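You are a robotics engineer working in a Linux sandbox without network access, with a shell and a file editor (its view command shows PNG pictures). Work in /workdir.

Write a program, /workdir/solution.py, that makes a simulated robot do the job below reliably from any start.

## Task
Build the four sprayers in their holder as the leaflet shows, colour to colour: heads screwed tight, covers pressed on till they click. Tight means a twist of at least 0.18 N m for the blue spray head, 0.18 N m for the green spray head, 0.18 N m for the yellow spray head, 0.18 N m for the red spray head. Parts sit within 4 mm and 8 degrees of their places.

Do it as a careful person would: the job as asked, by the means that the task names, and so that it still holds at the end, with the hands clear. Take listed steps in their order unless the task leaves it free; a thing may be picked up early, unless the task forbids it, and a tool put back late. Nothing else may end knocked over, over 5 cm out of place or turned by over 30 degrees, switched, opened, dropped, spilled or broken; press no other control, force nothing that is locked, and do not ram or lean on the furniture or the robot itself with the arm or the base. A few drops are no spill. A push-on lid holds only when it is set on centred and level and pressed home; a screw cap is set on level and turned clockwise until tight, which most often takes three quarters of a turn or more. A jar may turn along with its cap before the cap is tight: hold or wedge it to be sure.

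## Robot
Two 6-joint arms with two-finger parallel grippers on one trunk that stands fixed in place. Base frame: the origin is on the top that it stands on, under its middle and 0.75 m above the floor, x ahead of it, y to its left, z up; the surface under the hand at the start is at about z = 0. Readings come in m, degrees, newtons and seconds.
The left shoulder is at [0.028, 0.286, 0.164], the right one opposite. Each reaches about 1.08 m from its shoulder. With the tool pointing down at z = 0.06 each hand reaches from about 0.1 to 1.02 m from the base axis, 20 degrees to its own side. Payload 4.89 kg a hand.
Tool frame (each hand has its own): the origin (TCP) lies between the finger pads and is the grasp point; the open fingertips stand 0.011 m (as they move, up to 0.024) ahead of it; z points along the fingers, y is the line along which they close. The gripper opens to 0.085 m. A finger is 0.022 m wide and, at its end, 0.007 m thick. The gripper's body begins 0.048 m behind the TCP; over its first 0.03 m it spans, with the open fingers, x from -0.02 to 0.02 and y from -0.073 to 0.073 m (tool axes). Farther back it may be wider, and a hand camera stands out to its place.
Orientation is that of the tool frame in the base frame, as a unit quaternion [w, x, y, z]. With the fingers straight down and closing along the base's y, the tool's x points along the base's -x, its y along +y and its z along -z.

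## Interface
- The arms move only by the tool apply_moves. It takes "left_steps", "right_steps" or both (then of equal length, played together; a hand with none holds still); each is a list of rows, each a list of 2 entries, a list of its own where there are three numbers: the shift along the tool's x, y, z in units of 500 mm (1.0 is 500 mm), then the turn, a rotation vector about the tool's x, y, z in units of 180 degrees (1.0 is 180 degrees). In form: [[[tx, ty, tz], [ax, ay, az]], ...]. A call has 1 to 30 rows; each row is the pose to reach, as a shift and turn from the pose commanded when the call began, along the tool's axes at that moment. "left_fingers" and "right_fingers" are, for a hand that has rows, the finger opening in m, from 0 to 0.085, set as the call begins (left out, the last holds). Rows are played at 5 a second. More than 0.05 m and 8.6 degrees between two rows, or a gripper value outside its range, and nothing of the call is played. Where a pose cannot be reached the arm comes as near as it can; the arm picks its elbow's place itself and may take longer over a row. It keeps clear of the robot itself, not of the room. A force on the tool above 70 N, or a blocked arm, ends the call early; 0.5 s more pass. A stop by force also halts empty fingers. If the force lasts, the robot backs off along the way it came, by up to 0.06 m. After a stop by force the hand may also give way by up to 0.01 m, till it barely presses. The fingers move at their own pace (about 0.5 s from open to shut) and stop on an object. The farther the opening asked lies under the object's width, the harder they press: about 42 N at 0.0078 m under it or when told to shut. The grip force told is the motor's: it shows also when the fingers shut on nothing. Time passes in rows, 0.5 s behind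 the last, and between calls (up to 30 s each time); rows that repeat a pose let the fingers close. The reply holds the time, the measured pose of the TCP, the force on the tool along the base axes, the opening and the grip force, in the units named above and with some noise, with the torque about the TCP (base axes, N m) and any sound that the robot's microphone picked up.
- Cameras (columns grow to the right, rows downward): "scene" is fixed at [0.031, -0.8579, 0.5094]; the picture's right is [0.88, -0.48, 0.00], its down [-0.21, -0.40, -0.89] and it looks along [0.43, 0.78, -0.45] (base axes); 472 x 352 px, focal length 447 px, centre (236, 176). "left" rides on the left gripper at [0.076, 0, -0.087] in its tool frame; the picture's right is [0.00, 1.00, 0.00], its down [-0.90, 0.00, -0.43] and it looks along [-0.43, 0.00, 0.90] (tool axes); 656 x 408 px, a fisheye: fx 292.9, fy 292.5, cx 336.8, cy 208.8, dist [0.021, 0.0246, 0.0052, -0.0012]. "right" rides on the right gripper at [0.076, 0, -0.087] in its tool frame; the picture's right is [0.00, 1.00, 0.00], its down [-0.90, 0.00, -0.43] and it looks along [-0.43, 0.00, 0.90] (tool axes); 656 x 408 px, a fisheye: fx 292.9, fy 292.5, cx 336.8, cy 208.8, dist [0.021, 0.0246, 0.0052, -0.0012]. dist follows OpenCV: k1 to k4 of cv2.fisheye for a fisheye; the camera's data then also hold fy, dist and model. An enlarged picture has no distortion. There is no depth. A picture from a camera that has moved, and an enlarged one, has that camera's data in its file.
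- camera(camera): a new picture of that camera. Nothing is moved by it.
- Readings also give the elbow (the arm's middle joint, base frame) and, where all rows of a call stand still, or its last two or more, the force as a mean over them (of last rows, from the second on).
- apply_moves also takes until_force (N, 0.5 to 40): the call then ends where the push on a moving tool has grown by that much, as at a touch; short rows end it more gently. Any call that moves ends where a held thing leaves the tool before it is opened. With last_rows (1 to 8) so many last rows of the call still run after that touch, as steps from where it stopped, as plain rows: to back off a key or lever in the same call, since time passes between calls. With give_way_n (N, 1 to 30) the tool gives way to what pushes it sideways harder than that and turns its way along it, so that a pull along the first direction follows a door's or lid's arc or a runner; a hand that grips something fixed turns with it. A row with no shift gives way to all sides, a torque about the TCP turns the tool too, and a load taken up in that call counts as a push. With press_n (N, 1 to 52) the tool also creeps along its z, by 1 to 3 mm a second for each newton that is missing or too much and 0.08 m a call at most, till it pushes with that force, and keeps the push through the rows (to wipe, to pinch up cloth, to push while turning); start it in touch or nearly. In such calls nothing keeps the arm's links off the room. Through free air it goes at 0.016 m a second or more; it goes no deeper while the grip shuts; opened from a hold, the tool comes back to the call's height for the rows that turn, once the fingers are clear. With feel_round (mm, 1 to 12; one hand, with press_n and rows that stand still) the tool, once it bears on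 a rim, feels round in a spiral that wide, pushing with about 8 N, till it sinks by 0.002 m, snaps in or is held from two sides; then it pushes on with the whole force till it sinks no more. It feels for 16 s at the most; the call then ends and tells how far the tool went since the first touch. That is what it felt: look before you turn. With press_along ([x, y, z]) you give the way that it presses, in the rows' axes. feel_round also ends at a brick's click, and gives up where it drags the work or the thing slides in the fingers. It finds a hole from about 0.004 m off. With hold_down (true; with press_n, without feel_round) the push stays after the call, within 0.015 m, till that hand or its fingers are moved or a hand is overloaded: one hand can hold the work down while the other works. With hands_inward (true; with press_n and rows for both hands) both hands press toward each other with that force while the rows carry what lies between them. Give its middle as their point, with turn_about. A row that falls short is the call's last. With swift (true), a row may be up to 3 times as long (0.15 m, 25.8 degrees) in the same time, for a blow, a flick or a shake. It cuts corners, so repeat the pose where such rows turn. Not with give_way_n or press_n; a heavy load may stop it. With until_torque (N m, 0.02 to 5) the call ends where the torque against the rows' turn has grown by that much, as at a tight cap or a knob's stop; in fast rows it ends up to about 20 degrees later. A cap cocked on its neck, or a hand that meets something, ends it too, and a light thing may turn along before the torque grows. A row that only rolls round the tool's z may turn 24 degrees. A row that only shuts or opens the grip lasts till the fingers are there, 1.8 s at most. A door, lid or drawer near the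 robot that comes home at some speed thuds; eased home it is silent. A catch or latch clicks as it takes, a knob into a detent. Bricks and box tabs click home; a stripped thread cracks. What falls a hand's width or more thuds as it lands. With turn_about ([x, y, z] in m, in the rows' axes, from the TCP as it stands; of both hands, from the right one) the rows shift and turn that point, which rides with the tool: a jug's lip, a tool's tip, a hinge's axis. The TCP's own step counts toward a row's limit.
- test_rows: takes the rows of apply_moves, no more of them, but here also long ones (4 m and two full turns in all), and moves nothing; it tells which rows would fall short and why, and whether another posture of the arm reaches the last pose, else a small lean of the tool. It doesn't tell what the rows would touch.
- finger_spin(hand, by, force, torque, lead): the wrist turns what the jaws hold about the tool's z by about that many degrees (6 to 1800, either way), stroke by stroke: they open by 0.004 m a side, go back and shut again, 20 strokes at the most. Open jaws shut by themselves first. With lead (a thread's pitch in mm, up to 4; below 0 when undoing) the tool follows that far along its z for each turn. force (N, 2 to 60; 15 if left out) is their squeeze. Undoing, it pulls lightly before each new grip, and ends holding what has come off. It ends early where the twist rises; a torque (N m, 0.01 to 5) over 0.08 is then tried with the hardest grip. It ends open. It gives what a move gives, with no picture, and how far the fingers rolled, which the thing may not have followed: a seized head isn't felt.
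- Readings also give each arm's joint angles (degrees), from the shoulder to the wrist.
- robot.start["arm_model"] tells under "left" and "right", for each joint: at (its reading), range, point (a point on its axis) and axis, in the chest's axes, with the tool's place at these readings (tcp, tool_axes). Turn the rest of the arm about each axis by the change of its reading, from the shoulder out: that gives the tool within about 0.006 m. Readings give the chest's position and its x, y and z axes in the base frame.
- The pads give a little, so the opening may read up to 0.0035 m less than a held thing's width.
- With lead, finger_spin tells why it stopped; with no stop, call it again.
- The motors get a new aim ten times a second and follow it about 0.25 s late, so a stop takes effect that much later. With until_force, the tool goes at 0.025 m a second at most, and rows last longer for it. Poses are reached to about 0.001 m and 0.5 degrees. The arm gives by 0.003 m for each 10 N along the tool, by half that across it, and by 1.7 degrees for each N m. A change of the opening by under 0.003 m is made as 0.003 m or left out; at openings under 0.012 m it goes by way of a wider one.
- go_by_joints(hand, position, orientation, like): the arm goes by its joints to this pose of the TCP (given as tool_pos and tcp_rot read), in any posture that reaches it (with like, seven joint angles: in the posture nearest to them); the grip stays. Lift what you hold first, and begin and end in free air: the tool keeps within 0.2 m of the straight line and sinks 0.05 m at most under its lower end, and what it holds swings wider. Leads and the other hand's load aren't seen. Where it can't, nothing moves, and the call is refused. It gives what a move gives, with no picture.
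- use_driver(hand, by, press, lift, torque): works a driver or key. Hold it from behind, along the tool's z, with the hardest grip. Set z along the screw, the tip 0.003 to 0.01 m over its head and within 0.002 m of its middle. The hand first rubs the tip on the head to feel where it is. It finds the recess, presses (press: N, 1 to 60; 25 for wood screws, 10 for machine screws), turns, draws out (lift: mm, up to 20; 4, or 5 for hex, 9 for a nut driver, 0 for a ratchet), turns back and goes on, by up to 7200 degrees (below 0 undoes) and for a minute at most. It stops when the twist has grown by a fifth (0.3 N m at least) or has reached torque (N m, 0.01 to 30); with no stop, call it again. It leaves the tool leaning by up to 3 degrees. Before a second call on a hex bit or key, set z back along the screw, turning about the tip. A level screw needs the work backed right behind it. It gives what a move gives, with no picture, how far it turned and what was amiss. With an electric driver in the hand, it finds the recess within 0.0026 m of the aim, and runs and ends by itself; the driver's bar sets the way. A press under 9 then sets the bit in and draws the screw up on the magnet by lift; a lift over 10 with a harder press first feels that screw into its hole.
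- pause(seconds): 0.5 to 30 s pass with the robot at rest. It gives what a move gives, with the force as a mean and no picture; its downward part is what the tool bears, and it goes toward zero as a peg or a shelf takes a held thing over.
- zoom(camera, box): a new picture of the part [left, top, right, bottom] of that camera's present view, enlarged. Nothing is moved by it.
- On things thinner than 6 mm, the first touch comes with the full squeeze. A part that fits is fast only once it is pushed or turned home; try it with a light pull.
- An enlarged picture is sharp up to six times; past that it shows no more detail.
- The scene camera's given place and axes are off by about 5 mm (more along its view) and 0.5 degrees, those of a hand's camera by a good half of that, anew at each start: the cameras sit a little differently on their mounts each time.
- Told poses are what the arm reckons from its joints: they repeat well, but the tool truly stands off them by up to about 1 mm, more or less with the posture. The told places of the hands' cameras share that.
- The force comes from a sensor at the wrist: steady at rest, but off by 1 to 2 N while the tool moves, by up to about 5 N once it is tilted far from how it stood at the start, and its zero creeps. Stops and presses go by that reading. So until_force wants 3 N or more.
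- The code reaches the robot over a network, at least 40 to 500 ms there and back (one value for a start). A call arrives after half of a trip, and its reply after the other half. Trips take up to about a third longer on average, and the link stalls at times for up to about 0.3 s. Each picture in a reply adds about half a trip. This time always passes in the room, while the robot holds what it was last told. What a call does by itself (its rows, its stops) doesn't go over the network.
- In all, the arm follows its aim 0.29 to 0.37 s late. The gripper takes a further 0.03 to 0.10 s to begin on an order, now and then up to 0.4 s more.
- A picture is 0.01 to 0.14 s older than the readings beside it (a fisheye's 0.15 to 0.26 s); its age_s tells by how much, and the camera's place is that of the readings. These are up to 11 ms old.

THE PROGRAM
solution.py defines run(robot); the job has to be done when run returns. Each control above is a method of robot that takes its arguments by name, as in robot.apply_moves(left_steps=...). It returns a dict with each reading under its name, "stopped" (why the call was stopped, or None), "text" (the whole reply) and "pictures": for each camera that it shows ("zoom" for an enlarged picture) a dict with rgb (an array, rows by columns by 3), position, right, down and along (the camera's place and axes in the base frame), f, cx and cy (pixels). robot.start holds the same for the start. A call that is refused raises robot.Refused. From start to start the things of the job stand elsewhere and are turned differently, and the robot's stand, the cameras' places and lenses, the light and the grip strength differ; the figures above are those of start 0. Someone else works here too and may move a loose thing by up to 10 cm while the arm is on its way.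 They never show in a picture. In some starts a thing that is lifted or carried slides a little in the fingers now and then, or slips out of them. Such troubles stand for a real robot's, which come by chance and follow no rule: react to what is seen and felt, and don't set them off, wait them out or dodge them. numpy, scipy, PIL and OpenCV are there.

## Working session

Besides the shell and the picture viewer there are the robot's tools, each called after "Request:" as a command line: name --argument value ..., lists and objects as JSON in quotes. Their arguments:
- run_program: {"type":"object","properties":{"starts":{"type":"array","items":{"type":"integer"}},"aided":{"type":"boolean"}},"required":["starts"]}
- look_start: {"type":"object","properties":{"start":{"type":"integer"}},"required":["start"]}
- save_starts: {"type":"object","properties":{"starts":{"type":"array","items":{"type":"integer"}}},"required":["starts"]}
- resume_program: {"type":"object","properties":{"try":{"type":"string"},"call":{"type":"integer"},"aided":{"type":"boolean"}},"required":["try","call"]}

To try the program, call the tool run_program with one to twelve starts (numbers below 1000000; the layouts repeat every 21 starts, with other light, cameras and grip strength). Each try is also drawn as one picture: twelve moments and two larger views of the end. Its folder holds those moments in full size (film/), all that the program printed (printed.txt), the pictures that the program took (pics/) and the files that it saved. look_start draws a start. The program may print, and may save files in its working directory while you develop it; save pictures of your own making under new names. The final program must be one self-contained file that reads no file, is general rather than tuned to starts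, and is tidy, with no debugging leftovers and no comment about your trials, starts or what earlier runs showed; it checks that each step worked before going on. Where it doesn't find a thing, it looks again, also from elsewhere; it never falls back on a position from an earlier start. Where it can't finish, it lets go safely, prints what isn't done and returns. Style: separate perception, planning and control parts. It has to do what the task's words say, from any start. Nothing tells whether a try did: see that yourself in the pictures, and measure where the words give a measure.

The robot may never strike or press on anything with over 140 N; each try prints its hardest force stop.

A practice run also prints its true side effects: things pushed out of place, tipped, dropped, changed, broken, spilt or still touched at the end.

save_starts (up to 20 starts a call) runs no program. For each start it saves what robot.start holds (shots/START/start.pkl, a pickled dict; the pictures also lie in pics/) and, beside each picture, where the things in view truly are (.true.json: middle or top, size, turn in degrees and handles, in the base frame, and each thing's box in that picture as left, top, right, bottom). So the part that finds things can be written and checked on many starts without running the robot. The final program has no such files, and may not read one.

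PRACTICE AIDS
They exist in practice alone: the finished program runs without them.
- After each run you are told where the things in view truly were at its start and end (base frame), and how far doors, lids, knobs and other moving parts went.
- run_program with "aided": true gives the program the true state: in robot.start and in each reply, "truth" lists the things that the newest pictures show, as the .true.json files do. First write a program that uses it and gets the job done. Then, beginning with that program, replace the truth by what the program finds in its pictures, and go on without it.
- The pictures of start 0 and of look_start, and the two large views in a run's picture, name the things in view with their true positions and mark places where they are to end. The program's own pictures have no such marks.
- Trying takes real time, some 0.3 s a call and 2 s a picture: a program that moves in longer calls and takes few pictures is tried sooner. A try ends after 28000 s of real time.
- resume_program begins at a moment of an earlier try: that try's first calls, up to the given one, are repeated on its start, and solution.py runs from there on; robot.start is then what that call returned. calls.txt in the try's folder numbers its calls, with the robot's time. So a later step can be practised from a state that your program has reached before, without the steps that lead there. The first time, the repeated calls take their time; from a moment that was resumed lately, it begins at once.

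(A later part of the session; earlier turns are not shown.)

```bash
cd /workdir && cat src/c_models.py; cat exp/debug.py; cat rv.py
```

```text
def upright_round(tone, *profile, hole=None, at=(0, 0)):
    return Solid(spindle(*profile, at=at), tone, hole=hole and spindle(*hole), corner=99)


# A place at which the fingers can close on a part: the middle between the two contacts (mm, in the
# part's axes), the closing axis, the width there (mm), how far past that middle the fingertips may
# go (mm, best first), and a cost that ranks it among the part's other pinches.
Pinch = namedtuple("Pinch", "point axis width depths cost")


@dataclass(eq=False)
class Kind:
    """A kind of thing. A part's origin is the middle of its foot, and z is up when it is fitted."""
    name: str
    shape: Shape
    tones: tuple = (OWN,)     # the tones by which it is seen
    period: float = 360       # it looks the same after this turn about z
    rests: tuple = (-Z,)      # directions that can point down when it lies about
    pinches: tuple = ()
    seat: float = 0.0         # height of its origin above the table once it is fitted
    bears: float = 0.0        # how far above its seat it comes to rest before it is turned or pressed
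    entry: float = 0.0        # how far above its seat it catches if it is off centre
    play: float = 0.0         # it goes on from at least one point of a grid this fine
    rise: float = 0.06        # how far above its seat it is clear of everything that it enters
    slant: float = 60         # how far the tool may lean when it is fitted


POCKET_PITCH = 109.6 * MM
HOLDER = Kind("holder", Shape(
    Solid(slab((-213, 213), (-39, 39), (0, 38.7)), GREY),
    Solid(slab((-233, 233), (-12, 12), (0, 9)), GREY),
    *(Solid(slab((-30, 30), (-37, -27.7), (38.7, 39)) + (k - 1.5) * POCKET_PITCH * X, colour)
      for k, colour in enumerate(COLOURS))), tones=COLOURS)
RACK = Kind("tube rack", Shape(
    Solid(slab((-129, 129), (-24, 24), (0, 8)), GREY),
    *(upright_round(GREY, (8.5, 8), (8.5, 58), at=(68.3 * (k - 1.5), 0)) for k in range(4)), spacing=3 * MM),
    tones=(GREY,), period=180)
STAND = Kind("head stand", Shape(
    Solid(slab((-129, 129), (-39.3, 39.3), (0, 8)), GREY),
    *(Solid(rounded(27, 47, 13, (8, 24)) + 68.3 * (k - 1.5) * MM * X, CLEAR, corner=13) for k in range(4)), spacing=3 * MM),
    tones=(GREY,), period=180)

# The leaflet leans back from the middle of its foot. Its dark print and its blank paper are given as
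# lines on the sheet: from and to across it, and the height, in mm.
LEAFLET_LEAN = turn(Y, 30)
LEAFLET = Kind("leaflet", Shape(Solid(carry(LEAFLET_LEAN, slab((0, 3), (-208, 208), (0, 302))), WHITE), spacing=0.05))
LEAFLET_INK = ((-195, 195, 283), (-195, 195, 291), (-190, -115, 204), (12, 88, 70), (12, 88, 62), (112, 192, 62))
LEAFLET_PAPER = ((-190, 190, 232), (-190, 190, 150), (-190, -115, 178), (12, 190, 110), (112, 192, 82), (12, 190, 30))

BOTTLE = Kind("bottle", Shape(
    Solid(rounded(56.2, 44.2, 13, (47, 96)), OWN, sleeve=True, corner=13),
    Solid(rounded(56, 44, 13, (0, 110)), CLEAR, corner=13),
    Solid(rounded(44, 38, 15, (110, 118)), CLEAR, corner=15),
    upright_round(CLEAR, (13.7, 118), (13.7, 146))),
    period=180, rests=(-Z, -Y, -X), seat=0.006, entry=0.033, play=2.5 * MM,
    pinches=(Pinch((0, 0, 92), Y, 44, (9, 2), 0), Pinch((0, 0, 92), X, 56, (9, 2), 0.6),
             Pinch((0, 0, 132), Y, 27, (9,), 3), Pinch((0, 0, 132), X, 27, (9,), 3),
             Pinch((0, 0, 132), unit(X + Y), 27, (9,), 3), Pinch((0, 0, 132), unit(X - Y), 27, (9,), 3)))
RING = Kind("neck ring", Shape(upright_round(OWN, (20.7, 0), (20.7, 11), hole=((14.65, 0), (14.65, 11)))),
            period=0, seat=0.122, entry=0.03, play=1.2 * MM,
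            pinches=(Pinch((0, 0, 5.5), Y, 41.4, (2.5, 0, -2), 0),))
TUBE = Kind("dip tube", Shape(
    upright_round(WHITE, (2.4, 0), (2.4, 126)),
    upright_round(WHITE, (2.4, 126), (8, 136.5)),
    upright_round(BLACK, (12.7, 136.5), (12.7, 139)),
    upright_round(WHITE, (6, 139), (6, 151))),
    tones=(BLACK,), period=0, rests=(-Z, unit(-X - 0.075 * Z)), seat=0.016, entry=0.136, play=7 * MM, rise=0.16,
    pinches=(Pinch((0, 0, 146), Y, 12, (3.5, 0), 0),))
HEAD = Kind("spray head", Shape(
    upright_round(OWN, (17.5, 0), (17.5, 18.8), (17.1, 22.2)),
    upright_round(OWN, (12.25, 22.2), (12.25, 33.6)),
    Solid(np.r_[slab((-22.7, 31.1), (-10.75, 10.75), (33.6, 33.7)), slab((-27.6, 35.9), (-12, 12), (46.4, 46.5))], OWN),
    Solid(slab((26.3, 34.4), (-6, 6), (20, 33.6)), WHITE),
    Solid(np.r_[slab((26.3, 34.4), (-6, 6), (20, 20.1)), slab((39, 43), (-6.75, 6.75), (4, 4.1))], WHITE),
    Solid(slab((-15.5, 23.65), (-7.85, 7.85), (46.5, 57.3), 0.8), WHITE),
    Solid(slab((36, 50.4), (-7.85, 7.85), (35, 50.2), 0.8), WHITE)),
    rests=(-Z, unit(Y + 0.18 * Z), unit(-Y + 0.18 * Z), Z, unit(-X - 0.22 * Z), unit(X - 0.24 * Z)),
    seat=0.134, bears=5.5 * MM, entry=0.0195, play=1.2 * MM, slant=5,
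    pinches=(Pinch((0, 0, 40), Y, 24, (7, 4), 0), Pinch((11.4, 0, 44), X, 78, (8, 5, 2), 4)))
COVER = Kind("pump cover", Shape(Solid(slab((-30.4, 30.4), (-13.1, 13.1), (0, 15.5), 1.2), OWN)),
             period=180, rests=(-Z, -Y), seat=0.181, bears=1.3 * MM, entry=0.01, play=2 * MM, rise=0.05, slant=20,
             pinches=(Pinch((0, 0, 8), Y, 26.2, (5, 2), 0), Pinch((0, 0, 8), X, 60.8, (5, 2), 2)))
STEPS = (BOTTLE, RING, TUBE, HEAD, COVER)


@dataclass(eq=False)
class Thing:
    kind: Kind
    colour: str = ""
    pose: np.ndarray = None   # None while its place is not known
    fitted: bool = False
    last_pose: np.ndarray = None

    def forget(self):
        self.last_pose, self.pose, self.fitted = self.pose, None, False

    def __str__(self):
        return f"{self.colour} {self.kind.name}".strip()

    @property
    def tones(self):
        return tuple(self.colour if tone == OWN else tone for tone in self.kind.tones)

    @property
    def corners(self):
        return carry(self.pose, self.kind.shape.corners)

    @property
    def centre(self):
        return carry(self.last_pose if self.pose is None else self.pose, self.kind.shape.centre)


def resting(shape, down, yaw=0.0, level=0.0):
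    """The pose of a shape that lies with the given direction down, its centre above the origin."""
    axis = np.cross(down, -Z)
    pose = turn(Z, yaw) @ turn(unit(axis) if axis.any() else X, angle_between(down, -Z))
    centre = carry(pose, shape.centre)
    return shift(-centre[0], -centre[1], level - carry(pose, shape.corners)[:, 2].min()) @ pose


def balls(start, end, count, radius):
    """A row of spheres (x, y, z, radius) from start to end."""
    centres = np.linspace(start, end, count, axis=-2)
    return np.concatenate([centres, np.full((*centres.shape[:-1], 1), radius)], -1)


def finger_joint(opening):
    """Where the joint behind a finger pad stands in the tool's y and z, in mm."""
    swing = opening / MM / 2 - 5.7
    return np.array([0, 13.2 + swing, np.sqrt(57.5 ** 2 - swing ** 2) - 77.5])


def fingertip(opening):
    """How far the fingertips stand ahead of the TCP."""
    return (finger_joint(opening)[2] + 44.5) * MM


@lru_cache(maxsize=None)
def hand_spheres(opening):
    """The gripper and its camera as spheres in the tool frame."""
    half, tip, joint = opening / MM / 2, fingertip(opening) / MM, finger_joint(opening)
    knuckle = joint + [0, 18, -6.5]
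    root = np.array([0, 55.2, -63.5]) + np.array([0, 6.9, -23.8]) * opening / 0.085
    finger = np.concatenate(
        [balls((x, half + 3.75, tip - 3.75), (x, half + 3.75, tip - 33.75), 5, 3.75) for x in (-7.25, 0, 7.25)]
        + [balls((0, half + 7.5, tip - 12.5), (0, half + 7.5, tip - 36), 4, 7.5), balls(knuckle, root, 4, 10)]
        + [balls(joint + x * X, knuckle + x * X, 2, 7.5) for x in (-7, 7)]
        + [balls(joint + x * X, (x, 13.2, -77.5), 5, 6.5) for x in (-12, 12)])
    body = np.concatenate([
        balls((0, -10, -69.5), (0, 10, -69.5), 2, 20), balls((0, -28, -92), (0, 28, -92), 2, 28),
        balls((0, 0, -112), (0, 0, -150), 2, 40), balls((-40, 0, -104), (79, 0, -103), 4, 27)])
    return np.concatenate([finger, finger * [1, -1, 1, 1], body]) * MM


def carry_spheres(poses, spheres):
    """Spheres carried by one pose or by an array of poses."""
    centres = spheres[:, :3] @ np.swapaxes(poses[..., :3, :3], -1, -2) + poses[..., None, :3, 3]
    return np.concatenate([centres, np.broadcast_to(spheres[:, 3:], (*centres.shape[:-1], 1))], -1)


class Linkage:
    """One six-joint arm, elbow up. The left one is the mirror image of the right one."""

    UPPER, FORE, OFFSET, WRIST, TOOL = 0.425, 0.392, 0.134, 0.1, 0.242
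    LOW, HIGH = np.array([-130, -60, 12, -60, 18, -172]), np.array([160, 105, 156, 265, 162, 172])

    def __init__(self, side, start):
        self.side = side
        self.mirror = np.array([1, 1 if side == "right" else -1, 1])
        self.shoulder = np.add(start["chest position"], start["arm_model"][side]["point"][0]) * self.mirror

    @property
    def column(self):
        """The part of the arm that never moves, as a sphere."""
        return np.r_[self.shoulder * self.mirror, 0.085]

    def strain(self, joints):
        """A cost that grows where the arm is folded, stretched or near the end of a joint's travel."""
        margin = np.minimum(joints - self.LOW, self.HIGH - joints)
        return (np.maximum(1 - margin / [15, 20, 30, 20, 25, 15], 0) ** 2).sum(-1) * 2

    def _frames(self, joints):
        pan, lift, bend, pitch, yaw, roll = np.moveaxis(np.radians(joints), -1, 0)[..., None]
        out, across = np.cos(pan) * X + np.sin(pan) * Y, np.cos(pan) * Y - np.sin(pan) * X
        elbow = self.shoulder + self.UPPER * (np.sin(lift) * out + np.cos(lift) * Z)
        cuff = elbow + self.FORE * (np.sin(lift + bend) * out + np.cos(lift + bend) * Z)
        link = np.cos(lift + bend - pitch) * out - np.sin(lift + bend - pitch) * Z
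        z = np.cos(yaw) * across + np.sin(yaw) * np.cross(across, link)
        x = -np.cos(roll) * link - np.sin(roll) * np.cross(z, link)
        return across, elbow, cuff, link, cuff + self.OFFSET * across + self.WRIST * link, x, z

    def pose(self, joints):
        """The tool's pose at the given joint angles (any leading dimensions)."""
        *_, wrist, x, z = self._frames(joints)
        x, z, point = x * self.mirror, z * self.mirror, (wrist + self.TOOL * z) * self.mirror
        top = np.stack([x, np.cross(z, x), z, point], -1)
        return np.concatenate([top, np.broadcast_to([0, 0, 0, 1], (*top.shape[:-2], 1, 4))], -2)

    def solve(self, poses):
        """Joint angles for tool poses; NaN where a pose is out of reach."""
        x, z, point = (np.asarray(poses)[..., :3, k] * self.mirror for k in (0, 2, 3))
        wrist = point - self.TOOL * z - self.shoulder
        with np.errstate(invalid="ignore"):
            radius = np.hypot(wrist[..., 0], wrist[..., 1])
            pan = np.arctan2(wrist[..., 1], wrist[..., 0]) - np.arcsin(self.OFFSET / radius)
            pan = (pan + 0.9 * np.pi) % (2 * np.pi) - 0.9 * np.pi
            out = np.cos(pan)[..., None] * X + np.sin(pan)[..., None] * Y
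            across = np.cross(Z, out)
            link = unit(np.cross(z, across))
            cuff = wrist - self.OFFSET * across - self.WRIST * link
            reach, height = (cuff * out).sum(-1), cuff[..., 2]
            bend = np.arccos((reach ** 2 + height ** 2 - self.UPPER ** 2 - self.FORE ** 2) / (2 * self.UPPER * self.FORE))
            lift = np.arctan2(reach, height) - np.arctan2(self.FORE * np.sin(bend), self.UPPER + self.FORE * np.cos(bend))
            pitch = lift + bend + np.arctan2(link[..., 2], (link * out).sum(-1))
            roll = np.arctan2(-(x * np.cross(z, link)).sum(-1), -(x * link).sum(-1))
            joints = np.degrees(np.stack([pan, lift, bend, pitch, np.arccos((z * across).sum(-1)), roll], -1))
            valid = np.all((joints > self.LOW) & (joints < self.HIGH), -1) & (radius > 0.19)
        return np.where(valid[..., None], joints, np.nan)

    def spheres(self, joints):
        """The shoulder and upper arm, the forearm, and the wrist, each as spheres."""
        across, elbow, cuff, link, wrist, _, z = self._frames(joints)
        shoulder = self.shoulder + 0 * elbow
        upper = [balls(shoulder - 0.1 * Z, shoulder, 3, 0.066), balls(shoulder + 0.05 * across, shoulder + 0.15 * across, 3, 0.066),
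                 balls(shoulder + 0.138 * across, elbow + 0.138 * across, 10, 0.058)]
        fore = [balls(elbow + 0.15 * across, elbow, 4, 0.066), balls(elbow + 0.007 * across, cuff + 0.007 * across, 10, 0.048)]
        hand = [balls(cuff - 0.01 * across, cuff + self.OFFSET * across, 4, 0.048),
                balls(cuff + self.OFFSET * across - 0.02 * link, wrist, 4, 0.048), balls(wrist - 0.02 * z, wrist + 0.08 * z, 3, 0.046)]
        return [np.concatenate(part, -2) * [*self.mirror, 1] for part in (upper, fore, hand)]

    def all_spheres(self, joints, opening):
        return np.concatenate([*self.spheres(joints), carry_spheres(self.pose(joints), hand_spheres(opening))], -2)

    def bulk(self, joints):
        """The arm as spheres, without its fingers."""
        hand = hand_spheres(0.0)
        return np.concatenate([*self.spheres(joints), carry_spheres(self.pose(joints), hand[hand[:, 3] > 0.015])], -2)
# ---- development hooks (not part of the program)
import pickle as _pk, time as _tm, traceback as _tb
_LOG=open('log.txt','w');_S={'n':0,'cell':None,'truth':{},'views':[]}
def _log(*a): print(*a,file=_LOG,flush=True)
def _f(v,k=1000,d=1): return '['+' '.join('%.*f'%(d,x*k) for x in np.ravel(v))+']'
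_call=Link.call
class _Cut(BaseException): pass
def _c(self,control,**kw):
    if _S['n']>globals().get('MAXCALLS',1100) or _tm.process_time()>globals().get('MAXCPU',600): raise _Cut()
    r=_call(self,control,**kw);_S['n']+=1;_S['fresh']=r.get('truth',[])
    if control!='zoom':
        s='left' if 'left_steps' in kw else 'right' if 'right_steps' in kw else _S.get('side','left');_S['side']=s;R=self.readings
        q=Rotation.from_quat(np.roll(R[s+'_tcp_rot'],-1)).as_matrix()
        _log('  #%d t%.0f'%(_S['n'],R['time_s']),s[0],len(kw.get(s+'_steps',[])),' '.join('%s=%.3g'%(k.split('_')[-1],v) for k,v in kw.items() if 'steps' not in k),_f(R[s+'_tool_pos']),'yaw %.1f'%np.degrees(np.arctan2(-q[0,1],q[1,1])),'F',_f(R[s+'_force'],1),'Tz %.2f'%R[s+'_ft_torque'][2],'w %.1f %.0f'%(R[s+'_gripper_width']*1000,R[s+'_grasp_force']),'q %.0f'%R[s+'_joint angles'][6],(r['stopped'] or '').split(';')[0].replace('stopped in ','').replace('the force on the tool changed by as much as was asked','touch')[:120],r.get('heard',''),' '.join('NOTE '+l[:200] for l in r['text'].split('\n') if not l.startswith(('left','right','chest','time_s','stopped','heard','truth','head pan','stops so far'))))
    else: _log('  #%d zoom'%_S['n'],kw['camera'])
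    return r
Link.call=_c
_mv=Arm.move
def _m(self,poses,fingers=None):
    _mv(self,poses,fingers);d,a=separation(self.pose,poses[-1])
    if d>0.0018 or a>1: _log('     off by',_f(self.pose[:3,3]-poses[-1][:3,3]),'%.1f deg'%a)
Arm.move=_m
def _true(thing,pose):
    c=carry(pose,thing.kind.shape.centre)
    x=[t for t in _S.get('fresh',[]) if t['name'].split()[-1]==thing.kind.name.split()[-1] and (thing.kind is TUBE or t['name'].startswith(thing.colour))]
    if not x: return ''
    t=min(x,key=lambda t:np.linalg.norm(c-t['centre']))
    return 'ERR %s yaw %.1f tilt %.1f/%d'%(_f(c-t['centre']),wrapped(heading(pose)-t['yaw'],thing.kind.period) if thing.kind.period else 0,angle_between(pose[:3,2],Z),t['tilt'])
_fit=fit;_S['quiet']=0
def fit(thing,pose,views,others,pivot,spread,reaches):
    r=_fit(thing,pose,views,others,pivot,spread,reaches)
    if not _S['quiet']:
        m=shift(*marked_point(thing.kind));d=inverse(pivot)@r.pose@inverse(pose)@pivot
        _log('     fit',thing,'%d/%d'%(r.agreed.sum(),r.expected.sum()),'moved',_f(d[:3,3]),_f(rotation_vector(d),1),_true(thing,r.pose))
        _S['fits'].append((_S['n'],thing.kind.name,thing.colour,pose,r.pose,pivot,spread,reaches,[(o.kind.name,o.colour,o.pose) for o in others if o is not thing and o.pose is not None]))
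    return r
_S['fits']=[]
_det=World.detect
def _d(self,views,wanted):
    _S['quiet']+=1;wanted=list(wanted);_det(self,views,wanted);_S['quiet']-=1
    _log('   detect',len(views),'views:',', '.join('%s %s'%(t,'MISSING' if t.pose is None else _f(t.centre,d=0)+' t%.0f'%angle_between(t.pose[:3,2],Z)) for t in wanted))
World.detect=_d
_look=Cell.look
def _l(self,arm,points,field=40):
    v=_look(self,arm,points,field)
    _S['views'].append((_S['n'],arm.side,v.told,v.focal,v.middle,np.concatenate([a.spheres for a in self.arms]).astype(np.float32),cv2.imencode('.png',v.rgb[:,:,::-1])[1] if _KEEP else None,arm.pose))
    return v
_KEEP=False
Cell.look=_l
def _state(b):
    w=b.world;return dict(n=_S['n'],scene=w.fixtures[-1].pose[:3,3],wall=w.wall,things=[(t.pose,t.colour,t.fitted,t.last_pose) for t in (w.holder,w.rack,w.stand,w.leaflet,*w.parts)],lens=[(a.lens.correction,a.lens.table) for a in b.cell.arms])
_S['states']=[]
def _dump(): _pk.dump({k:_S[k] for k in('states','fits','views')},open('debug.pkl','wb'))
_adv=Builder.advance
def _a(self,kind):
    _S['states'].append(_state(self));_log('== advance',kind.name,self.pending(kind),'after call',_S['n'],'cpu %.0f'%_tm.process_time())
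    try: return _adv(self,kind)
    except Trouble as t: _log('!! TROUBLE',t);raise
Builder.advance=_a
_pick=Builder.pick
def _p(self,arm,T):
    _log('-- pick',T.part,_f(T.part.centre,d=0),T.linkage.side,'cost %.1f slant %.0f w %.0f open %.0f release %.0f'%(T.cost,slant_of(T.part.pose@T.grip.tool),T.grip.width*1000,T.opening*1000,T.release*1000),'to',_f(T.goal[:3,3]))
    return _pick(self,arm,T)
Builder.pick=_p
_screw=Builder.screw
def _sc(self,arm,start,opening):
    p=_screw(self,arm,start,opening);_log('-- screwed',arm.load,'heading %.1f'%heading(p),'Tz %.2f'%arm.reading('ft_torque')[2]);return p
Builder.screw=_sc
_low=Builder.lower
def _lo(self,arm,seat,rings):
    n=_S['n'];part=arm.load;ok=_low(self,arm,seat,rings)
    _log('-- lowered',part,ok,'calls',_S['n']-n,'at',_f(part.pose[:3,3]-seat[:3,3]),'seat',_f(seat[:3,3]-self.world.seat(part.kind,min(COLOURS,key=lambda c:np.linalg.norm((self.world.seat(RING,c)-seat)[:2,3])))[:3,3]));return ok
Builder.lower=_lo
_fih=fit_in_hand
def fit_in_hand(part,tool,view):
    p0=part.pose;p=_fih(part,tool,view);pv=tool@shift(z=0.018)
    if p is not None: d=inverse(pv)@p@inverse(p0)@pv;_log('     inhand',part,_f(d[:3,3]),_f(rotation_vector(d),1),'close %.2f'%closeness(part,p,view))
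    return p
_gu=Builder.give_up
def _g(self,colours,reason): _log('!! GIVE UP',colours,reason);_gu(self,colours,reason)
Builder.give_up=_g
_run=run
def run(robot):
    if 'STATE' in globals():
        st=_pk.loads(STATE);_S['n']=st['n']
        robot.start['pictures']['scene']={'position':st['scene']}
        def sv(self):
            w=self.world;w.wall=st['wall'];self.unseen=[]
            for t,x in zip((w.holder,w.rack,w.stand,w.leaflet,*w.parts),st['things']): t.pose,t.colour,t.fitted,t.last_pose=x
            for a,x in zip(self.arms,st['lens']): a.lens.correction,a.lens.table=x
        Cell.survey=sv
    try: _run(robot)
    except _Cut: _log('!! CUT');print('CUT')
    except Exception: _log(_tb.format_exc());print(_tb.format_exc()[-700:])
    finally: _dump();print('calls',_S['n'],'cpu %.0f'%_tm.process_time())
from dev import *
KINDS={k.name:k for k in (HOLDER,RACK,STAND,LEAFLET,*STEPS)}
class Run:
    def __init__(s,name):
        s.dir='/workdir/runs/'+name;s.d=pickle.load(open(s.dir+'/debug.pkl','rb'));s.meta={v[0]:v for v in s.d['views']}
        s.lens={};s.files=dict(zip(s.meta,sorted(glob.glob(s.dir+'/pics/*_zoom.png'),key=lambda p:int(os.path.basename(p).split('_')[0]))))
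        for side,(c,t) in zip(('right','left','scene'),s.d['states'][0]['lens']):
            s.lens[side]=Lens();s.lens[side].correction,s.lens[side].table=c,t
    def view(s,n):
        _,side,told,focal,middle,spheres,_,tool=s.meta[n]
        rgb=cv2.imread(s.files[n])[:,:,::-1]
        v=View(dict(rgb=rgb,f=focal[0],fy=focal[1],cx=middle[0],cy=middle[1],position=told[:3,3],right=told[:3,0],down=told[:3,1],along=told[:3,2]),s.lens[side],spheres.astype(float));v.tool=tool;v.n=n
        return v
    def state(s,n): return [x for x in s.d['states'] if x['n']<=n][-1]
    def world(s,n):
        w=World();st=s.state(n);w.wall=st['wall']
        for t,x in zip((w.holder,w.rack,w.stand,w.leaflet,*w.parts),st['things']): t.pose,t.colour,t.fitted,t.last_seen=x[:4]
        return w
```

```bash
cd /workdir && cat src/d_vision.py; cat dev.py | head -40; cat sc.py
```

```text
# ======================================================================
# Perception
# ======================================================================

TABLE_TINT = np.array([0.10, 0.02, -0.12])
TONE_RAMPS = {"red": (0.20, 0.40), "green": (0.04, 0.20), "blue": (0.12, 0.30), "yellow": (0.30, 0.60),
              BLACK: (0.45, 0.9), GREY: (0.25, 0.55)}


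def log_colour(rgb):
    return np.log(np.asarray(rgb, np.float32) + 12)


class Lens:
    """What is learnt about one hand camera: its true place on the mount and how it shows the table."""

    def __init__(self):
        self.correction = np.eye(4)
        self.table = None


class View:
    """One picture with its camera."""

    def __init__(self, picture, lens, robot_spheres):
        self.lens = lens
        self.rgb = np.asarray(picture["rgb"], np.uint8)
        self.focal = np.array([picture["f"], picture.get("fy", picture["f"])])
        self.middle = np.array([picture["cx"], picture["cy"]])
        self.distortion = picture["dist"] if picture.get("model") == "fisheye" else None
        self.told = shift(*picture["position"])
        self.told[:3, :3] = Rotation.from_matrix(np.array([picture[k] for k in ("right", "down", "along")]).T).as_matrix()
        self.maps = {}
        self.open = self._uncovered(robot_spheres)

    def _uncovered(self, spheres):
        """The pixels that no part of the robot covers."""
        sight = spheres[:, :3] - self.pose[:3, 3]
        ahead = sight @ self.pose[:3, 2] > spheres[:, 3] + 0.01
        spheres, sight = spheres[ahead], unit(sight[ahead])
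        one = unit(np.cross(sight, self.pose[:3, 0]))
        angles = np.linspace(0, 2 * np.pi, 12, endpoint=False)[:, None, None]
        rims = spheres[:, :3] + (1.2 * spheres[:, 3:] + 1.2 * MM) * (np.cos(angles) * one + np.sin(angles) * np.cross(sight, one))
        mask = np.ones(self.rgb.shape[:2], np.uint8)
        for rim in np.swapaxes(self.project(rims), 0, 1):
            cv2.fillConvexPoly(mask, np.clip(rim, -5000, 5000).astype(np.int32), 0)
        return mask.astype(bool)

    @property
    def pose(self):
        return self.told @ self.lens.correction

    def project(self, points):
        """Pixels at which points of the base frame show."""
        local = carry(inverse(self.pose), points)
        across, depth = local[..., :2], local[..., 2:]
        if self.distortion is None:
            return self.middle + self.focal * across / np.maximum(depth, 1e-4)
        radius = np.maximum(np.linalg.norm(across, axis=-1, keepdims=True), 1e-9)
        theta = np.arctan2(radius, depth)
        bent = theta * np.polyval([*self.distortion[::-1], 1], theta ** 2)
        return self.middle + self.focal * across * bent / radius

    def rays(self, pixels):
        """Directions in the base frame along which pixels look."""
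        across = (np.asarray(pixels, float) - self.middle) / self.focal
        depth = np.ones_like(across[..., :1])
        if self.distortion is not None:
            bent = theta = np.maximum(np.linalg.norm(across, axis=-1, keepdims=True), 1e-9)
            for _ in range(6):
                theta = bent / np.polyval([*self.distortion[::-1], 1], theta ** 2)
            across, depth = across * np.sin(theta) / bent, np.cos(theta)
        return unit(np.concatenate([across, depth], -1)) @ self.pose[:3, :3].T

    def on_level(self, pixels, height):
        """Points at the given height that pixels show."""
        rays, origin = self.rays(pixels), self.pose[:3, 3]
        return origin + rays * (height - origin[2]) / np.minimum(rays[..., 2:], -1e-3)

    def faces(self, point):
        return (point - self.pose[:3, 3]) @ self.pose[:3, 2] > 0.05

    def shows(self, pixels, margin=3):
        size = np.array(self.rgb.shape[1::-1])
        column, row = np.moveaxis(np.clip(pixels, 0, size - 1).astype(int), -1, 0)
        return np.all((pixels >= margin) & (pixels < size - 1 - margin), axis=-1) & self.open[row, column]

    def strength(self, tone):
        """How strongly each pixel has a tone, judged against the table's colour."""
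        if tone not in self.maps:
            relative = log_colour(cv2.GaussianBlur(self.rgb, (0, 0), 0.6)) - self.lens.table
            r, g, b = np.moveaxis(relative + TABLE_TINT, -1, 0)
            if tone == "red":
                value = r - g - 0.4 * np.maximum(g - b, 0)
            elif tone == "green":
                value = g - np.maximum(r, b)
            elif tone == "blue":
                value = b - np.maximum(r, g)
            elif tone == "yellow":
                value = np.minimum(r, g) - b - 1.5 * np.maximum(np.abs(r - g - 0.15) - 0.17, 0)
            elif tone == BLACK:
                value = -relative.max(-1)
            elif tone == WHITE:
                value = np.minimum(r, b)
            elif tone == PRINT:
                value = cv2.GaussianBlur(cv2.morphologyEx(g, cv2.MORPH_BLACKHAT, np.ones((31, 31))), (0, 0), 2.5)
            else:
                value = np.minimum(b - r + 0.22, 0.3) * 2 - relative[..., 1] * 0.3
            self.maps[tone] = value.astype(np.float32)
        return self.maps[tone]

    def sample(self, tone, pixels):
        pixels = pixels.astype(np.float32)
        return cv2.remap(self.strength(tone), pixels[..., 0], pixels[..., 1], cv2.INTER_LINEAR,
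                         borderMode=cv2.BORDER_REPLICATE)

    def mask(self, tone):
        return (membership(tone, self.strength(tone)) > 0.5) & self.open


def patches(mask, least=12, core=None):
    """The middle and the area of each connected patch of a mask that has some pixels in the core."""
    count, labels, stats, middles = cv2.connectedComponentsWithStats(mask.astype(np.uint8))
    areas = stats[:, cv2.CC_STAT_AREA]
    cores = areas if core is None else np.bincount(labels[core], minlength=count)
    return [(middles[k], areas[k]) for k in range(1, count) if areas[k] >= least and cores[k] >= 0.2 * areas[k]]


def membership(tone, strength):
    low, high = TONE_RAMPS[tone]
    return np.clip((strength - low) / (high - low), 0, 1)


class Outline:
    """The borders of a tone that a shape at a pose should show in a view.

    A glossy face that is seen at a flat angle mirrors the table instead of showing its colour, so its
    border may lie anywhere across it: that is the border's slack.
    """

    def __init__(self, view, shape, pose, tone, others=(), most=220):
        self.view, self.tone = view, tone
        eye = carry(inverse(pose), view.pose[:3, 3])
        sight = unit(shape.points - eye)
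        one, other = (-np.einsum("ij,ij->i", normal, sight) for normal in (shape.one, shape.other))
        index = np.flatnonzero((one > 0) != (other > 0))
        index = index[view.shows(view.project(carry(pose, shape.points[index])), 5)]
        if len(index) > most:
            run = np.cumsum(shape.lengths[index])
            index = index[np.unique(np.searchsorted(run, np.linspace(0, run[-1], most + 2)[1:-1]))]
        points, own = shape.points[index], shape.owners[index]
        distance = np.linalg.norm(points - eye, axis=1)
        side = unit(np.cross(shape.tangents[index], sight[index]))
        wanted = np.isin(shape.tones, (tone, OWN) if tone in COLOURS else (tone,))
        (depth_a, solid_a), (depth_b, solid_b) = (shape.cast(eye, unit(points + k * MM * side - eye)) for k in (-0.5, 0.5))
        keep = (wanted[solid_a] != wanted[solid_b]) & ((solid_a == own) | (solid_b == own))
        keep &= np.minimum(depth_a, depth_b) > distance - 6 * MM
        side *= np.where(wanted[solid_a], 1, -1)[:, None]
        inside = points - side * (2.5 * distance / view.focal[0])[:, None]
        keep[keep] = wanted[shape.cast(eye, unit(inside[keep] - eye))[1]]
        for thing in others:
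            relative = inverse(thing.pose) @ pose
            for offset in (-MM, MM):
                keep[keep] = ~thing.kind.shape.blocks(carry(relative, eye), carry(relative, (points + offset * side)[keep]))
        index = index[keep]
        self.points, self.tangents, self.outward = points[keep], shape.tangents[index], side[keep]
        shown = np.maximum(one, other)[index]
        width = np.linalg.norm(np.where((one > 0)[:, None], shape.one, shape.other)[index], axis=1)
        self.slack = shown * (shape.glossy[own[keep]] & (shown > MM) & (shown < 0.6 * width))

    def match(self, pose, reach):
        """Looks across each border, up to reach, for the step in the picture. Sets found, target and normal."""
        view = self.view
        pixels = view.project(carry(pose, self.points))
        along = unit(view.project(carry(pose, self.points + 0.1 * MM * self.tangents)) - pixels)
        outward = view.project(carry(pose, self.points + 0.1 * MM * self.outward)) - pixels
        self.normal = along[:, ::-1] * [1, -1]
        rate = np.einsum("ij,ij->i", self.normal, outward) / (0.1 * MM)
        self.normal *= np.where(rate < 0, -1, 1)[:, None]
        self.scale = np.maximum(np.abs(rate), 1.0)
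        self.found, self.target = np.zeros(len(pixels), bool), pixels
        if not len(pixels):
            return self
        span = int(np.clip((reach + self.slack.max() / 2) * np.median(self.scale), 3, 90))
        pixels = pixels - self.normal * (self.slack * self.scale / 2)[:, None]
        offsets = np.arange(-span - 4, span + 5)
        line = pixels[:, None] + offsets[:, None] * self.normal[:, None]
        profile = sum(view.sample(self.tone, line + k * along[:, None]) for k in (-1, 0, 1)) / 3
        member = membership(self.tone, profile)
        count = 2 * span + 1
        step = sum(member[:, 4 - k:4 - k + count] - member[:, 4 + k:4 + k + count] for k in (1, 2, 3)) / 3
        best = (step * (1 - 0.5 * np.abs(offsets[4:-4]) / span)).argmax(1)
        rows = np.arange(len(best))
        window = profile[rows[:, None], best[:, None] + np.arange(9)]
        inner, outer = window[:, :3].max(1, keepdims=True), window[:, 7:].mean(1, keepdims=True)
        inner = np.minimum(inner, outer + 0.9)
        share = np.clip((window - outer) / np.maximum(inner - outer, 1e-3), 0, 1)
        share[:, :2] = 1
        place = offsets[best] + np.clip(2 * share - 0.5, 0, 1).sum(1) - 0.5
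        self.target = pixels + place[:, None] * self.normal
        self.found = (step[rows, best] > 0.3) & view.shows(self.target)
        return self

    def errors(self, pose):
        """How far each matched step lies outside its border (or inside its slack), in m."""
        pixels = self.view.project(carry(pose, self.points))
        errors = np.einsum("ij,ij->i", self.normal, self.target - pixels) / self.scale
        return errors - np.clip(errors, -self.slack, 0)

    def slopes(self, pose):
        """How the borders move outward with a step of the pose (see nudged)."""
        pixels = self.view.project(carry(pose, self.points))
        moved = self.view.project(carry(pose, self.points + 1e-5 * np.eye(3)[:, None])) - pixels
        linear = np.einsum("kij,ij->ik", moved, self.normal) / (1e-5 * self.scale[:, None])
        return np.c_[linear, np.cross(self.points, linear)]


def tukey(errors, width):
    return np.clip(1 - (errors / width) ** 2, 0, 1) ** 2
import glob,os,json,pickle,sys,time
for _f in sorted(glob.glob('/workdir/src/*.py')): exec(compile(open(_f).read(),_f,'exec'))
from tools import montage,loadpic,P,plane_view
np.set_printoptions(precision=4,suppress=True,linewidth=200)
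def table_of(rgb):
    l=log_colour(rgb).reshape(-1,3);d=l[:,0]-l[:,2];k=(l[:,1]>np.percentile(l[:,1],45))&(d<0.6)
    k&=d>np.percentile(d[k],40)
    return np.median(l[k],0)
def draw(view,outs,pose,scale=1,im=None):
    im=cv2.resize(view.rgb,None,fx=scale,fy=scale,interpolation=cv2.INTER_CUBIC) if im is None else im
    for o in outs:
        px=view.project(carry(pose,o.points))
        for p,t,f in zip(px,o.target,o.found):
            c=lambda a:tuple(((a+0.5)*scale*16-8).astype(int).tolist())
            cv2.circle(im,c(p),16,(255,0,255) if f else (255,255,255),-1,cv2.LINE_AA,4)
            if f: cv2.line(im,c(p),c(t),(0,255,255),1,cv2.LINE_AA,4)
    return im
def pv(v,o,u,w,ur,vr,res,**k):
    p=dict(rgb=v.rgb,position=v.pose[:3,3],right=v.pose[:3,0],down=v.pose[:3,1],along=v.pose[:3,2],f=v.focal[0],cx=v.middle[0],cy=v.middle[1])
    return plane_view(p,o,u,w,ur,vr,res,**k)
def survey(i):
    f=glob.glob(f'/workdir/runs/0[12][09]_start{i}/shots.pkl')[0];shots=pickle.load(open(f,'rb'))
    lens={s:Lens() for s in('left','right')};views={s:[View(p,lens[s],sp) for k,p,sp in shots if k==s] for s in lens};hs=[]
    for s in('right','left'):
        lens[s].table=table_colour(views[s]);h=Thing(HOLDER,pose=spot_holder(views[s]));calibrate(lens[s],views[s],h);hs.append(h)
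    return views['right']+views['left'],hs[0]
def truth(i):
    pts={}
    for f in glob.glob(f'/workdir/shots/{i}/pics/*.true.json'):
        for t in json.load(open(f))['things']: pts[(t['name'],tuple(np.round(t['centre'],2)))]=t
    return list(pts.values())
SETS=[0,1,2,3,4,7,8,9,13,14,19]
def world_of(i,fresh=False):
    f=f'/workdir/tmp/world{i}.pkl'
    w=World()
    if not fresh and os.path.exists(f):
        d=pickle.load(open(f,'rb'));w.wall=d['wall']
        for t,p in zip((w.holder,w.rack,w.stand,w.leaflet,*w.parts),d['poses']): t.pose=p
        return w,None
    views,w.holder=survey(i);w.find_leaflet(views);w.find_wall(views);w.detect(views,[w.stand,w.rack,*w.parts])
import sys,re
for run in sys.argv[1:]:
    L=open(f'runs/{run}/log.txt').read().split('\n');on=False;prev=''
    for l in L:
        if l.startswith('-- lowered') and 'head True' in l:
            on=True;out=[];y0=float(re.search(r'yaw (\S+)',prev).group(1));tot=0;name=run+' '+l.split()[2];op=False;continue
        if l.startswith('  #') and 'yaw' in l: prev=l
        if on and l.startswith(('-- screwed','!!')): on=False;print(name,' '.join(out),'END %.0f'%tot,l.split('heading')[-1]);continue
        if not on: continue
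        m=re.match(r'\s+#(\d+) t\d+ \w (\d+) (.*?)\[(\S+) (\S+) (\S+)\] yaw (\S+) F \[(\S+) (\S+) (\S+)\] Tz (\S+) w (\S+) \S+ q \S+(.*)',l)
        if not m: continue
        n,rows,opt,x,y,z,yaw,fx,fy,fz,tz,w,rest=m.groups();yaw=float(yaw)
        if float(w)>30:
            if not op: out.append('|')
            op=True;y0=yaw;continue
        op=False
        d=(y0-yaw+20)%360-20;tot+=d;y0=yaw
        if 'torque' in opt: out.append('%.0f(%.1f,%.0f)'%(tot,float(z)-190,float(fz))+('S' if 'torque grew' in rest else 'L' if 'LIMIT' in rest or 'limit' in rest else ''))
```

```bash
cd /workdir && tail -25 runs/033_start12/log.txt | cut -c1-200; echo; grep -nE "^(==|!!|--)" runs/033_start8/log.txt | tail -22 | cut -c1-200
```

```text
  #8 zoom right
  #9 t16 r 14  [380.1 -240.0 419.7] yaw -90.1 F [0.5 -0.2 0.0] Tz -0.01 w 85.2 0 q 104   
  #10 zoom right
  #11 zoom right
  #12 t20 r 10  [360.5 -270.0 420.4] yaw -155.3 F [0.4 0.2 0.3] Tz 0.02 w 85.2 0 q 162   
  #13 zoom right
  #14 zoom right
  #15 t25 r 10  [296.0 -10.0 229.4] yaw -89.9 F [0.3 -0.1 0.2] Tz 0.01 w 85.2 0 q 134   
  #16 zoom right
  #17 t31 r 22  [296.7 62.4 230.7] yaw 75.2 F [0.1 -0.2 0.2] Tz -0.01 w 85.2 0 q -26   
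  #18 t32 r 3  [295.8 69.5 230.3] yaw 90.0 F [0.2 -0.3 0.4] Tz 0.00 w 85.2 0 q -40   
  #19 zoom right
  #20 t37 r 13  [499.0 -164.0 381.3] yaw 55.2 F [0.0 0.5 0.0] Tz 0.01 w 85.2 0 q -40   
  #21 t41 l 14  [439.8 80.4 420.4] yaw -90.2 F [0.1 0.8 -0.1] Tz 0.00 w 85.2 0 q -64   
  #22 zoom left
  #23 zoom left
  #24 t45 l 14  [450.4 320.2 420.2] yaw 0.1 F [0.1 0.1 0.2] Tz 0.01 w 85.2 0 q -5   
  #25 zoom left
  #26 zoom left
  #27 t50 l 14  [379.5 240.5 420.1] yaw 90.1 F [0.1 0.8 -0.4] Tz -0.01 w 85.2 0 q 104   
  #28 zoom left
  #29 zoom left
  #30 t54 l 10  [360.1 270.4 420.3] yaw 155.0 F [-0.6 0.6 -0.7] Tz 0.00 w 85.2 0 q 161   
  #31 zoom left
  #32 zoom left

330:== advance spray head ['red', 'yellow', 'green', 'blue'] after call 215 cpu 57
331:-- pick red spray head [455 181 29] right cost 0.6 slant 0 w 24 open 44 release 44 to [345.2 -185.2 134.1]
354:-- lowered red spray head True calls 2 at [0.0 0.0 6.1] seat [1.7 0.2 0.0]
414:-- screwed red spray head heading -160.6 Tz 0.12
420:== advance spray head ['yellow', 'green', 'blue'] after call 293 cpu 59
421:-- pick yellow spray head [321 361 33] left cost 2.8 slant 15 w 24 open 44 release 44 to [345.2 -75.6 134.1]
445:-- lowered yellow spray head True calls 4 at [-1.2 -0.2 5.2] seat [0.1 0.4 0.0]
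488:-- screwed yellow spray head heading -80.6 Tz 0.12
493:== advance spray head ['green', 'blue'] after call 354 cpu 60
494:-- pick blue spray head [564 287 29] left cost 0.8 slant 0 w 24 open 44 release 44 to [345.2 143.6 134.1]
516:-- lowered blue spray head True calls 4 at [-1.2 -0.2 5.4] seat [-0.0 0.0 0.0]
559:-- screwed blue spray head heading -92.8 Tz -0.03
565:== advance spray head ['green'] after call 414 cpu 61
566:-- pick green spray head [179 310 16] right cost 15.7 slant 20 w 78 open 85 release 85 to [156.0 -141.3 20.8]
578:!! TROUBLE the way to the green spray head is no longer free
581:== advance spray head ['green'] after call 422 cpu 63
582:-- pick green spray head [177 313 16] right cost 17.0 slant 20 w 78 open 85 release 85 to [156.0 -141.3 20.8]
592:!! TROUBLE the fingers met something on their way to the green spray head
594:== advance spray head ['green'] after call 430 cpu 65
603:== advance spray head ['green'] after call 435 cpu 66
604:-- pick green spray head [183 332 16] left cost 18.2 slant 30 w 78 open 85 release 85 to [175.8 -129.9 20.8]
617:!! TROUBLE the left arm did not arrive: it fell short
```

```bash
cd /workdir && sed -n 565,640p runs/033_start8/log.txt | cut -c1-230; cat runs/033_start8/printed.txt | tail
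```

```text
== advance spray head ['green'] after call 414 cpu 61
-- pick green spray head [179 310 16] right cost 15.7 slant 20 w 78 open 85 release 85 to [156.0 -141.3 20.8]
  #415 t853 l 9  [551.0 286.1 379.1] yaw -66.7 F [0.5 -0.2 0.2] Tz -0.02 w 44.0 0 q -67   
     off by [0.5 0.0 -2.2] 0.3 deg
  #416 t858 r 25 fingers=0.085 [271.6 277.6 190.6] yaw 151.3 F [0.0 0.3 -1.2] Tz 0.00 w 85.3 0 q -94   
  #417 t860 r 3 fingers=0.085 [217.1 298.6 165.4] yaw 164.4 F [-0.4 0.8 -1.8] Tz 0.02 w 84.8 0 q -104   
     off by [-1.1 -0.5 -3.6] 0.2 deg
  #418 zoom right
     fit green spray head 46/63 moved [-1.0 2.7 -0.0] [0.0 -0.0 -1.5] ERR [-5.6 -20.9 0.7] yaw 178.9 tilt 100.2/100
  #419 t861 r 4  [165.7 316.6 77.1] yaw 163.0 F [-0.5 0.9 -1.6] Tz 0.02 w 85.3 0 q -98   
     off by [0.8 -0.4 1.7] 0.3 deg
  #420 zoom right
     fit green spray head 35/59 moved [-0.5 -0.1 0.0] [-0.0 -0.0 1.5] ERR [-5.9 -21.2 0.7] yaw -179.6 tilt 100.2/100
!! TROUBLE the way to the green spray head is no longer free
  #421 t862 r 5  [165.6 316.0 130.0] yaw 163.0 F [-0.7 0.9 -2.1] Tz 0.00 w 85.3 0 q -98   
  #422 t863 r 1  [165.6 316.1 129.8] yaw 163.0 F [-1.0 1.1 -1.9] Tz 0.01 w 85.3 0 q -98   
== advance spray head ['green'] after call 422 cpu 63
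-- pick green spray head [177 313 16] right cost 17.0 slant 20 w 78 open 85 release 85 to [156.0 -141.3 20.8]
  #423 t868 l 10  [353.3 202.8 621.0] yaw -81.7 F [0.3 -0.2 -0.1] Tz -0.04 w 44.0 0 q -67   
  #424 t869 r 3 fingers=0.085 [219.1 300.8 174.5] yaw 164.2 F [0.1 0.6 -2.2] Tz 0.00 w 85.3 0 q -104   
  #425 zoom right
     fit green spray head 45/64 moved [0.8 -0.5 -0.0] [0.0 -0.0 -1.1] ERR [-5.3 -21.5 0.7] yaw 179.3 tilt 100.2/100
  #426 t871 r 4  [167.0 316.3 75.6] yaw 163.5 F [-0.3 0.8 -1.6] Tz 0.02 w 85.3 0 q -99   
  #427 zoom right
     fit green spray head 31/51 moved [1.0 -1.1 -0.0] [-0.0 -0.0 1.1] ERR [-4.2 -22.8 0.7] yaw -179.6 tilt 100.2/100
  #428 t872 r 1  [168.1 315.0 75.1] yaw 164.2 F [-0.6 0.7 -1.7] Tz 0.00 w 85.3 0 q -100   
  #429 t874 r 12 force=5 [168.1 314.9 35.9] yaw 164.2 F [-0.7 0.8 -1.4] Tz 0.02 w 85.3 0 q -100 row 12 (right hand): touch  
!! TROUBLE the fingers met something on their way to the green spray head
  #430 t876 r 6  [168.0 314.4 217.9] yaw 164.7 F [-0.7 1.3 -2.6] Tz 0.03 w 85.3 0 q -100   
== advance spray head ['green'] after call 430 cpu 65
  #431 t881 r 19  [498.7 -163.7 381.8] yaw 104.8 F [-0.4 -0.2 -0.9] Tz -0.02 w 84.8 0 q -90   
  #432 t884 l 12  [279.0 161.3 338.9] yaw 0.3 F [0.5 0.3 0.5] Tz -0.02 w 44.0 0 q 27   
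  #433 zoom left
  #434 t886 l 9  [340.6 391.2 338.9] yaw -29.9 F [1.0 -0.2 0.1] Tz -0.03 w 44.0 0 q -52   
  #435 zoom left
     fit red pump cover 197/198 moved [-0.5 0.5 -0.0] [0.0 0.0 -0.2] 
     fit blue pump cover 212/215 moved [-0.6 -0.4 -0.0] [0.0 -0.0 0.0] ERR [0.4 -1.1 -0.3] yaw 0.2 tilt 0.0/0
   detect 2 views: green spray head [183 332 16] t100
== advance spray head ['green'] after call 435 cpu 66
-- pick green spray head [183 332 16] left cost 18.2 slant 30 w 78 open 85 release 85 to [175.8 -129.9 20.8]
  #436 t892 r 14  [113.6 -58.7 622.6] yaw 149.7 F [-0.7 -0.7 -0.9] Tz 0.00 w 85.3 0 q -90   
  #437 t898 l 23 fingers=0.085 [270.1 323.0 181.6] yaw 139.2 F [1.1 0.3 -0.1] Tz 0.01 w 85.3 0 q 135   
  #438 t899 l 5 fingers=0.085 [249.6 315.2 158.9] yaw 165.4 F [1.7 0.0 0.0] Tz 0.01 w 85.3 0 q 167   
  #439 zoom left
     fit green spray head 55/57 moved [0.2 0.2 -0.0] [-0.0 -0.0 -0.2] ERR [1.4 -0.6 0.7] yaw 0.1 tilt 100.2/100
  #440 t901 l 4  [172.5 335.4 74.5] yaw 165.0 F [1.7 0.0 -0.1] Tz 0.01 w 85.3 0 q 163   
  #441 zoom left
     fit green spray head 47/50 moved [-0.6 0.6 -0.0] [-0.0 -0.0 -0.2] ERR [0.9 -0.0 0.7] yaw -0.1 tilt 100.2/100
  #442 t902 l 1  [172.1 336.2 74.9] yaw 165.0 F [1.8 -0.8 -0.6] Tz -0.03 w 85.3 0 q 163   
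  #443 t905 l 13 force=5 [171.7 336.2 20.6] yaw 165.0 F [1.2 -1.0 -0.2] Tz -0.05 w 85.3 0 q 163   
  #444 t907 l 1 fingers=0 [171.8 336.2 21.0] yaw 164.9 F [2.0 -0.9 0.2] Tz -0.02 w 79.9 37 q 163   
  #445 t908 l 6  [171.8 335.6 115.3] yaw 164.9 F [1.5 -0.7 -0.9] Tz -0.08 w 79.9 36 q 163   
!! TROUBLE the left arm did not arrive: it fell short
  #446 t909 l 2  [171.9 335.6 115.4] yaw 164.9 F [1.6 -0.5 -1.2] Tz -0.07 w 79.9 36 q 162   
  #447 t910 l 2  [171.9 335.6 115.4] yaw 164.9 F [1.5 -0.8 -1.0] Tz -0.08 w 79.9 37 q 162   
  #448 t911 l 2  [171.9 335.6 115.4] yaw 164.9 F [1.3 -0.5 -1.2] Tz -0.06 w 79.9 37 q 162   
  #449 t911 l 2  [171.9 335.6 115.4] yaw 164.9 F [1.4 -0.7 -1.3] Tz -0.07 w 79.9 37 q 162   
  #450 t912 l 2  [171.9 335.6 115.4] yaw 164.9 F [1.7 -0.6 -1.3] Tz -0.06 w 79.9 37 q 162   
  #451 t913 l 2  [171.9 335.6 115.4] yaw 164.9 F [1.7 -0.4 -1.0] Tz -0.05 w 79.9 36 q 162   
  #452 t914 l 2  [171.9 335.6 115.4] yaw 164.9 F [1.5 -0.5 -1.0] Tz -0.06 w 79.9 37 q 162   
  #453 t915 l 2  [171.9 335.6 115.4] yaw 164.9 F [1.7 -0.5 -1.0] Tz -0.06 w 79.9 36 q 162   
While clearing the left hand: the left arm did not arrive: it fell short.
While clearing the left hand: the left arm did not arrive: it fell short.
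While clearing the left hand: the left arm did not arrive: it fell short.
Stopped: a part cannot be laid down.
While clearing the left hand: the left arm did not arrive: it fell short.
While clearing the left hand: the left arm did not arrive: it fell short.
While clearing the left hand: the left arm did not arrive: it fell short.
While clearing the left hand: the left arm did not arrive: it fell short.
Not fitted: green spray head, blue pump cover, green pump cover, yellow pump cover, red pump cover.
calls 453 cpu 68
```

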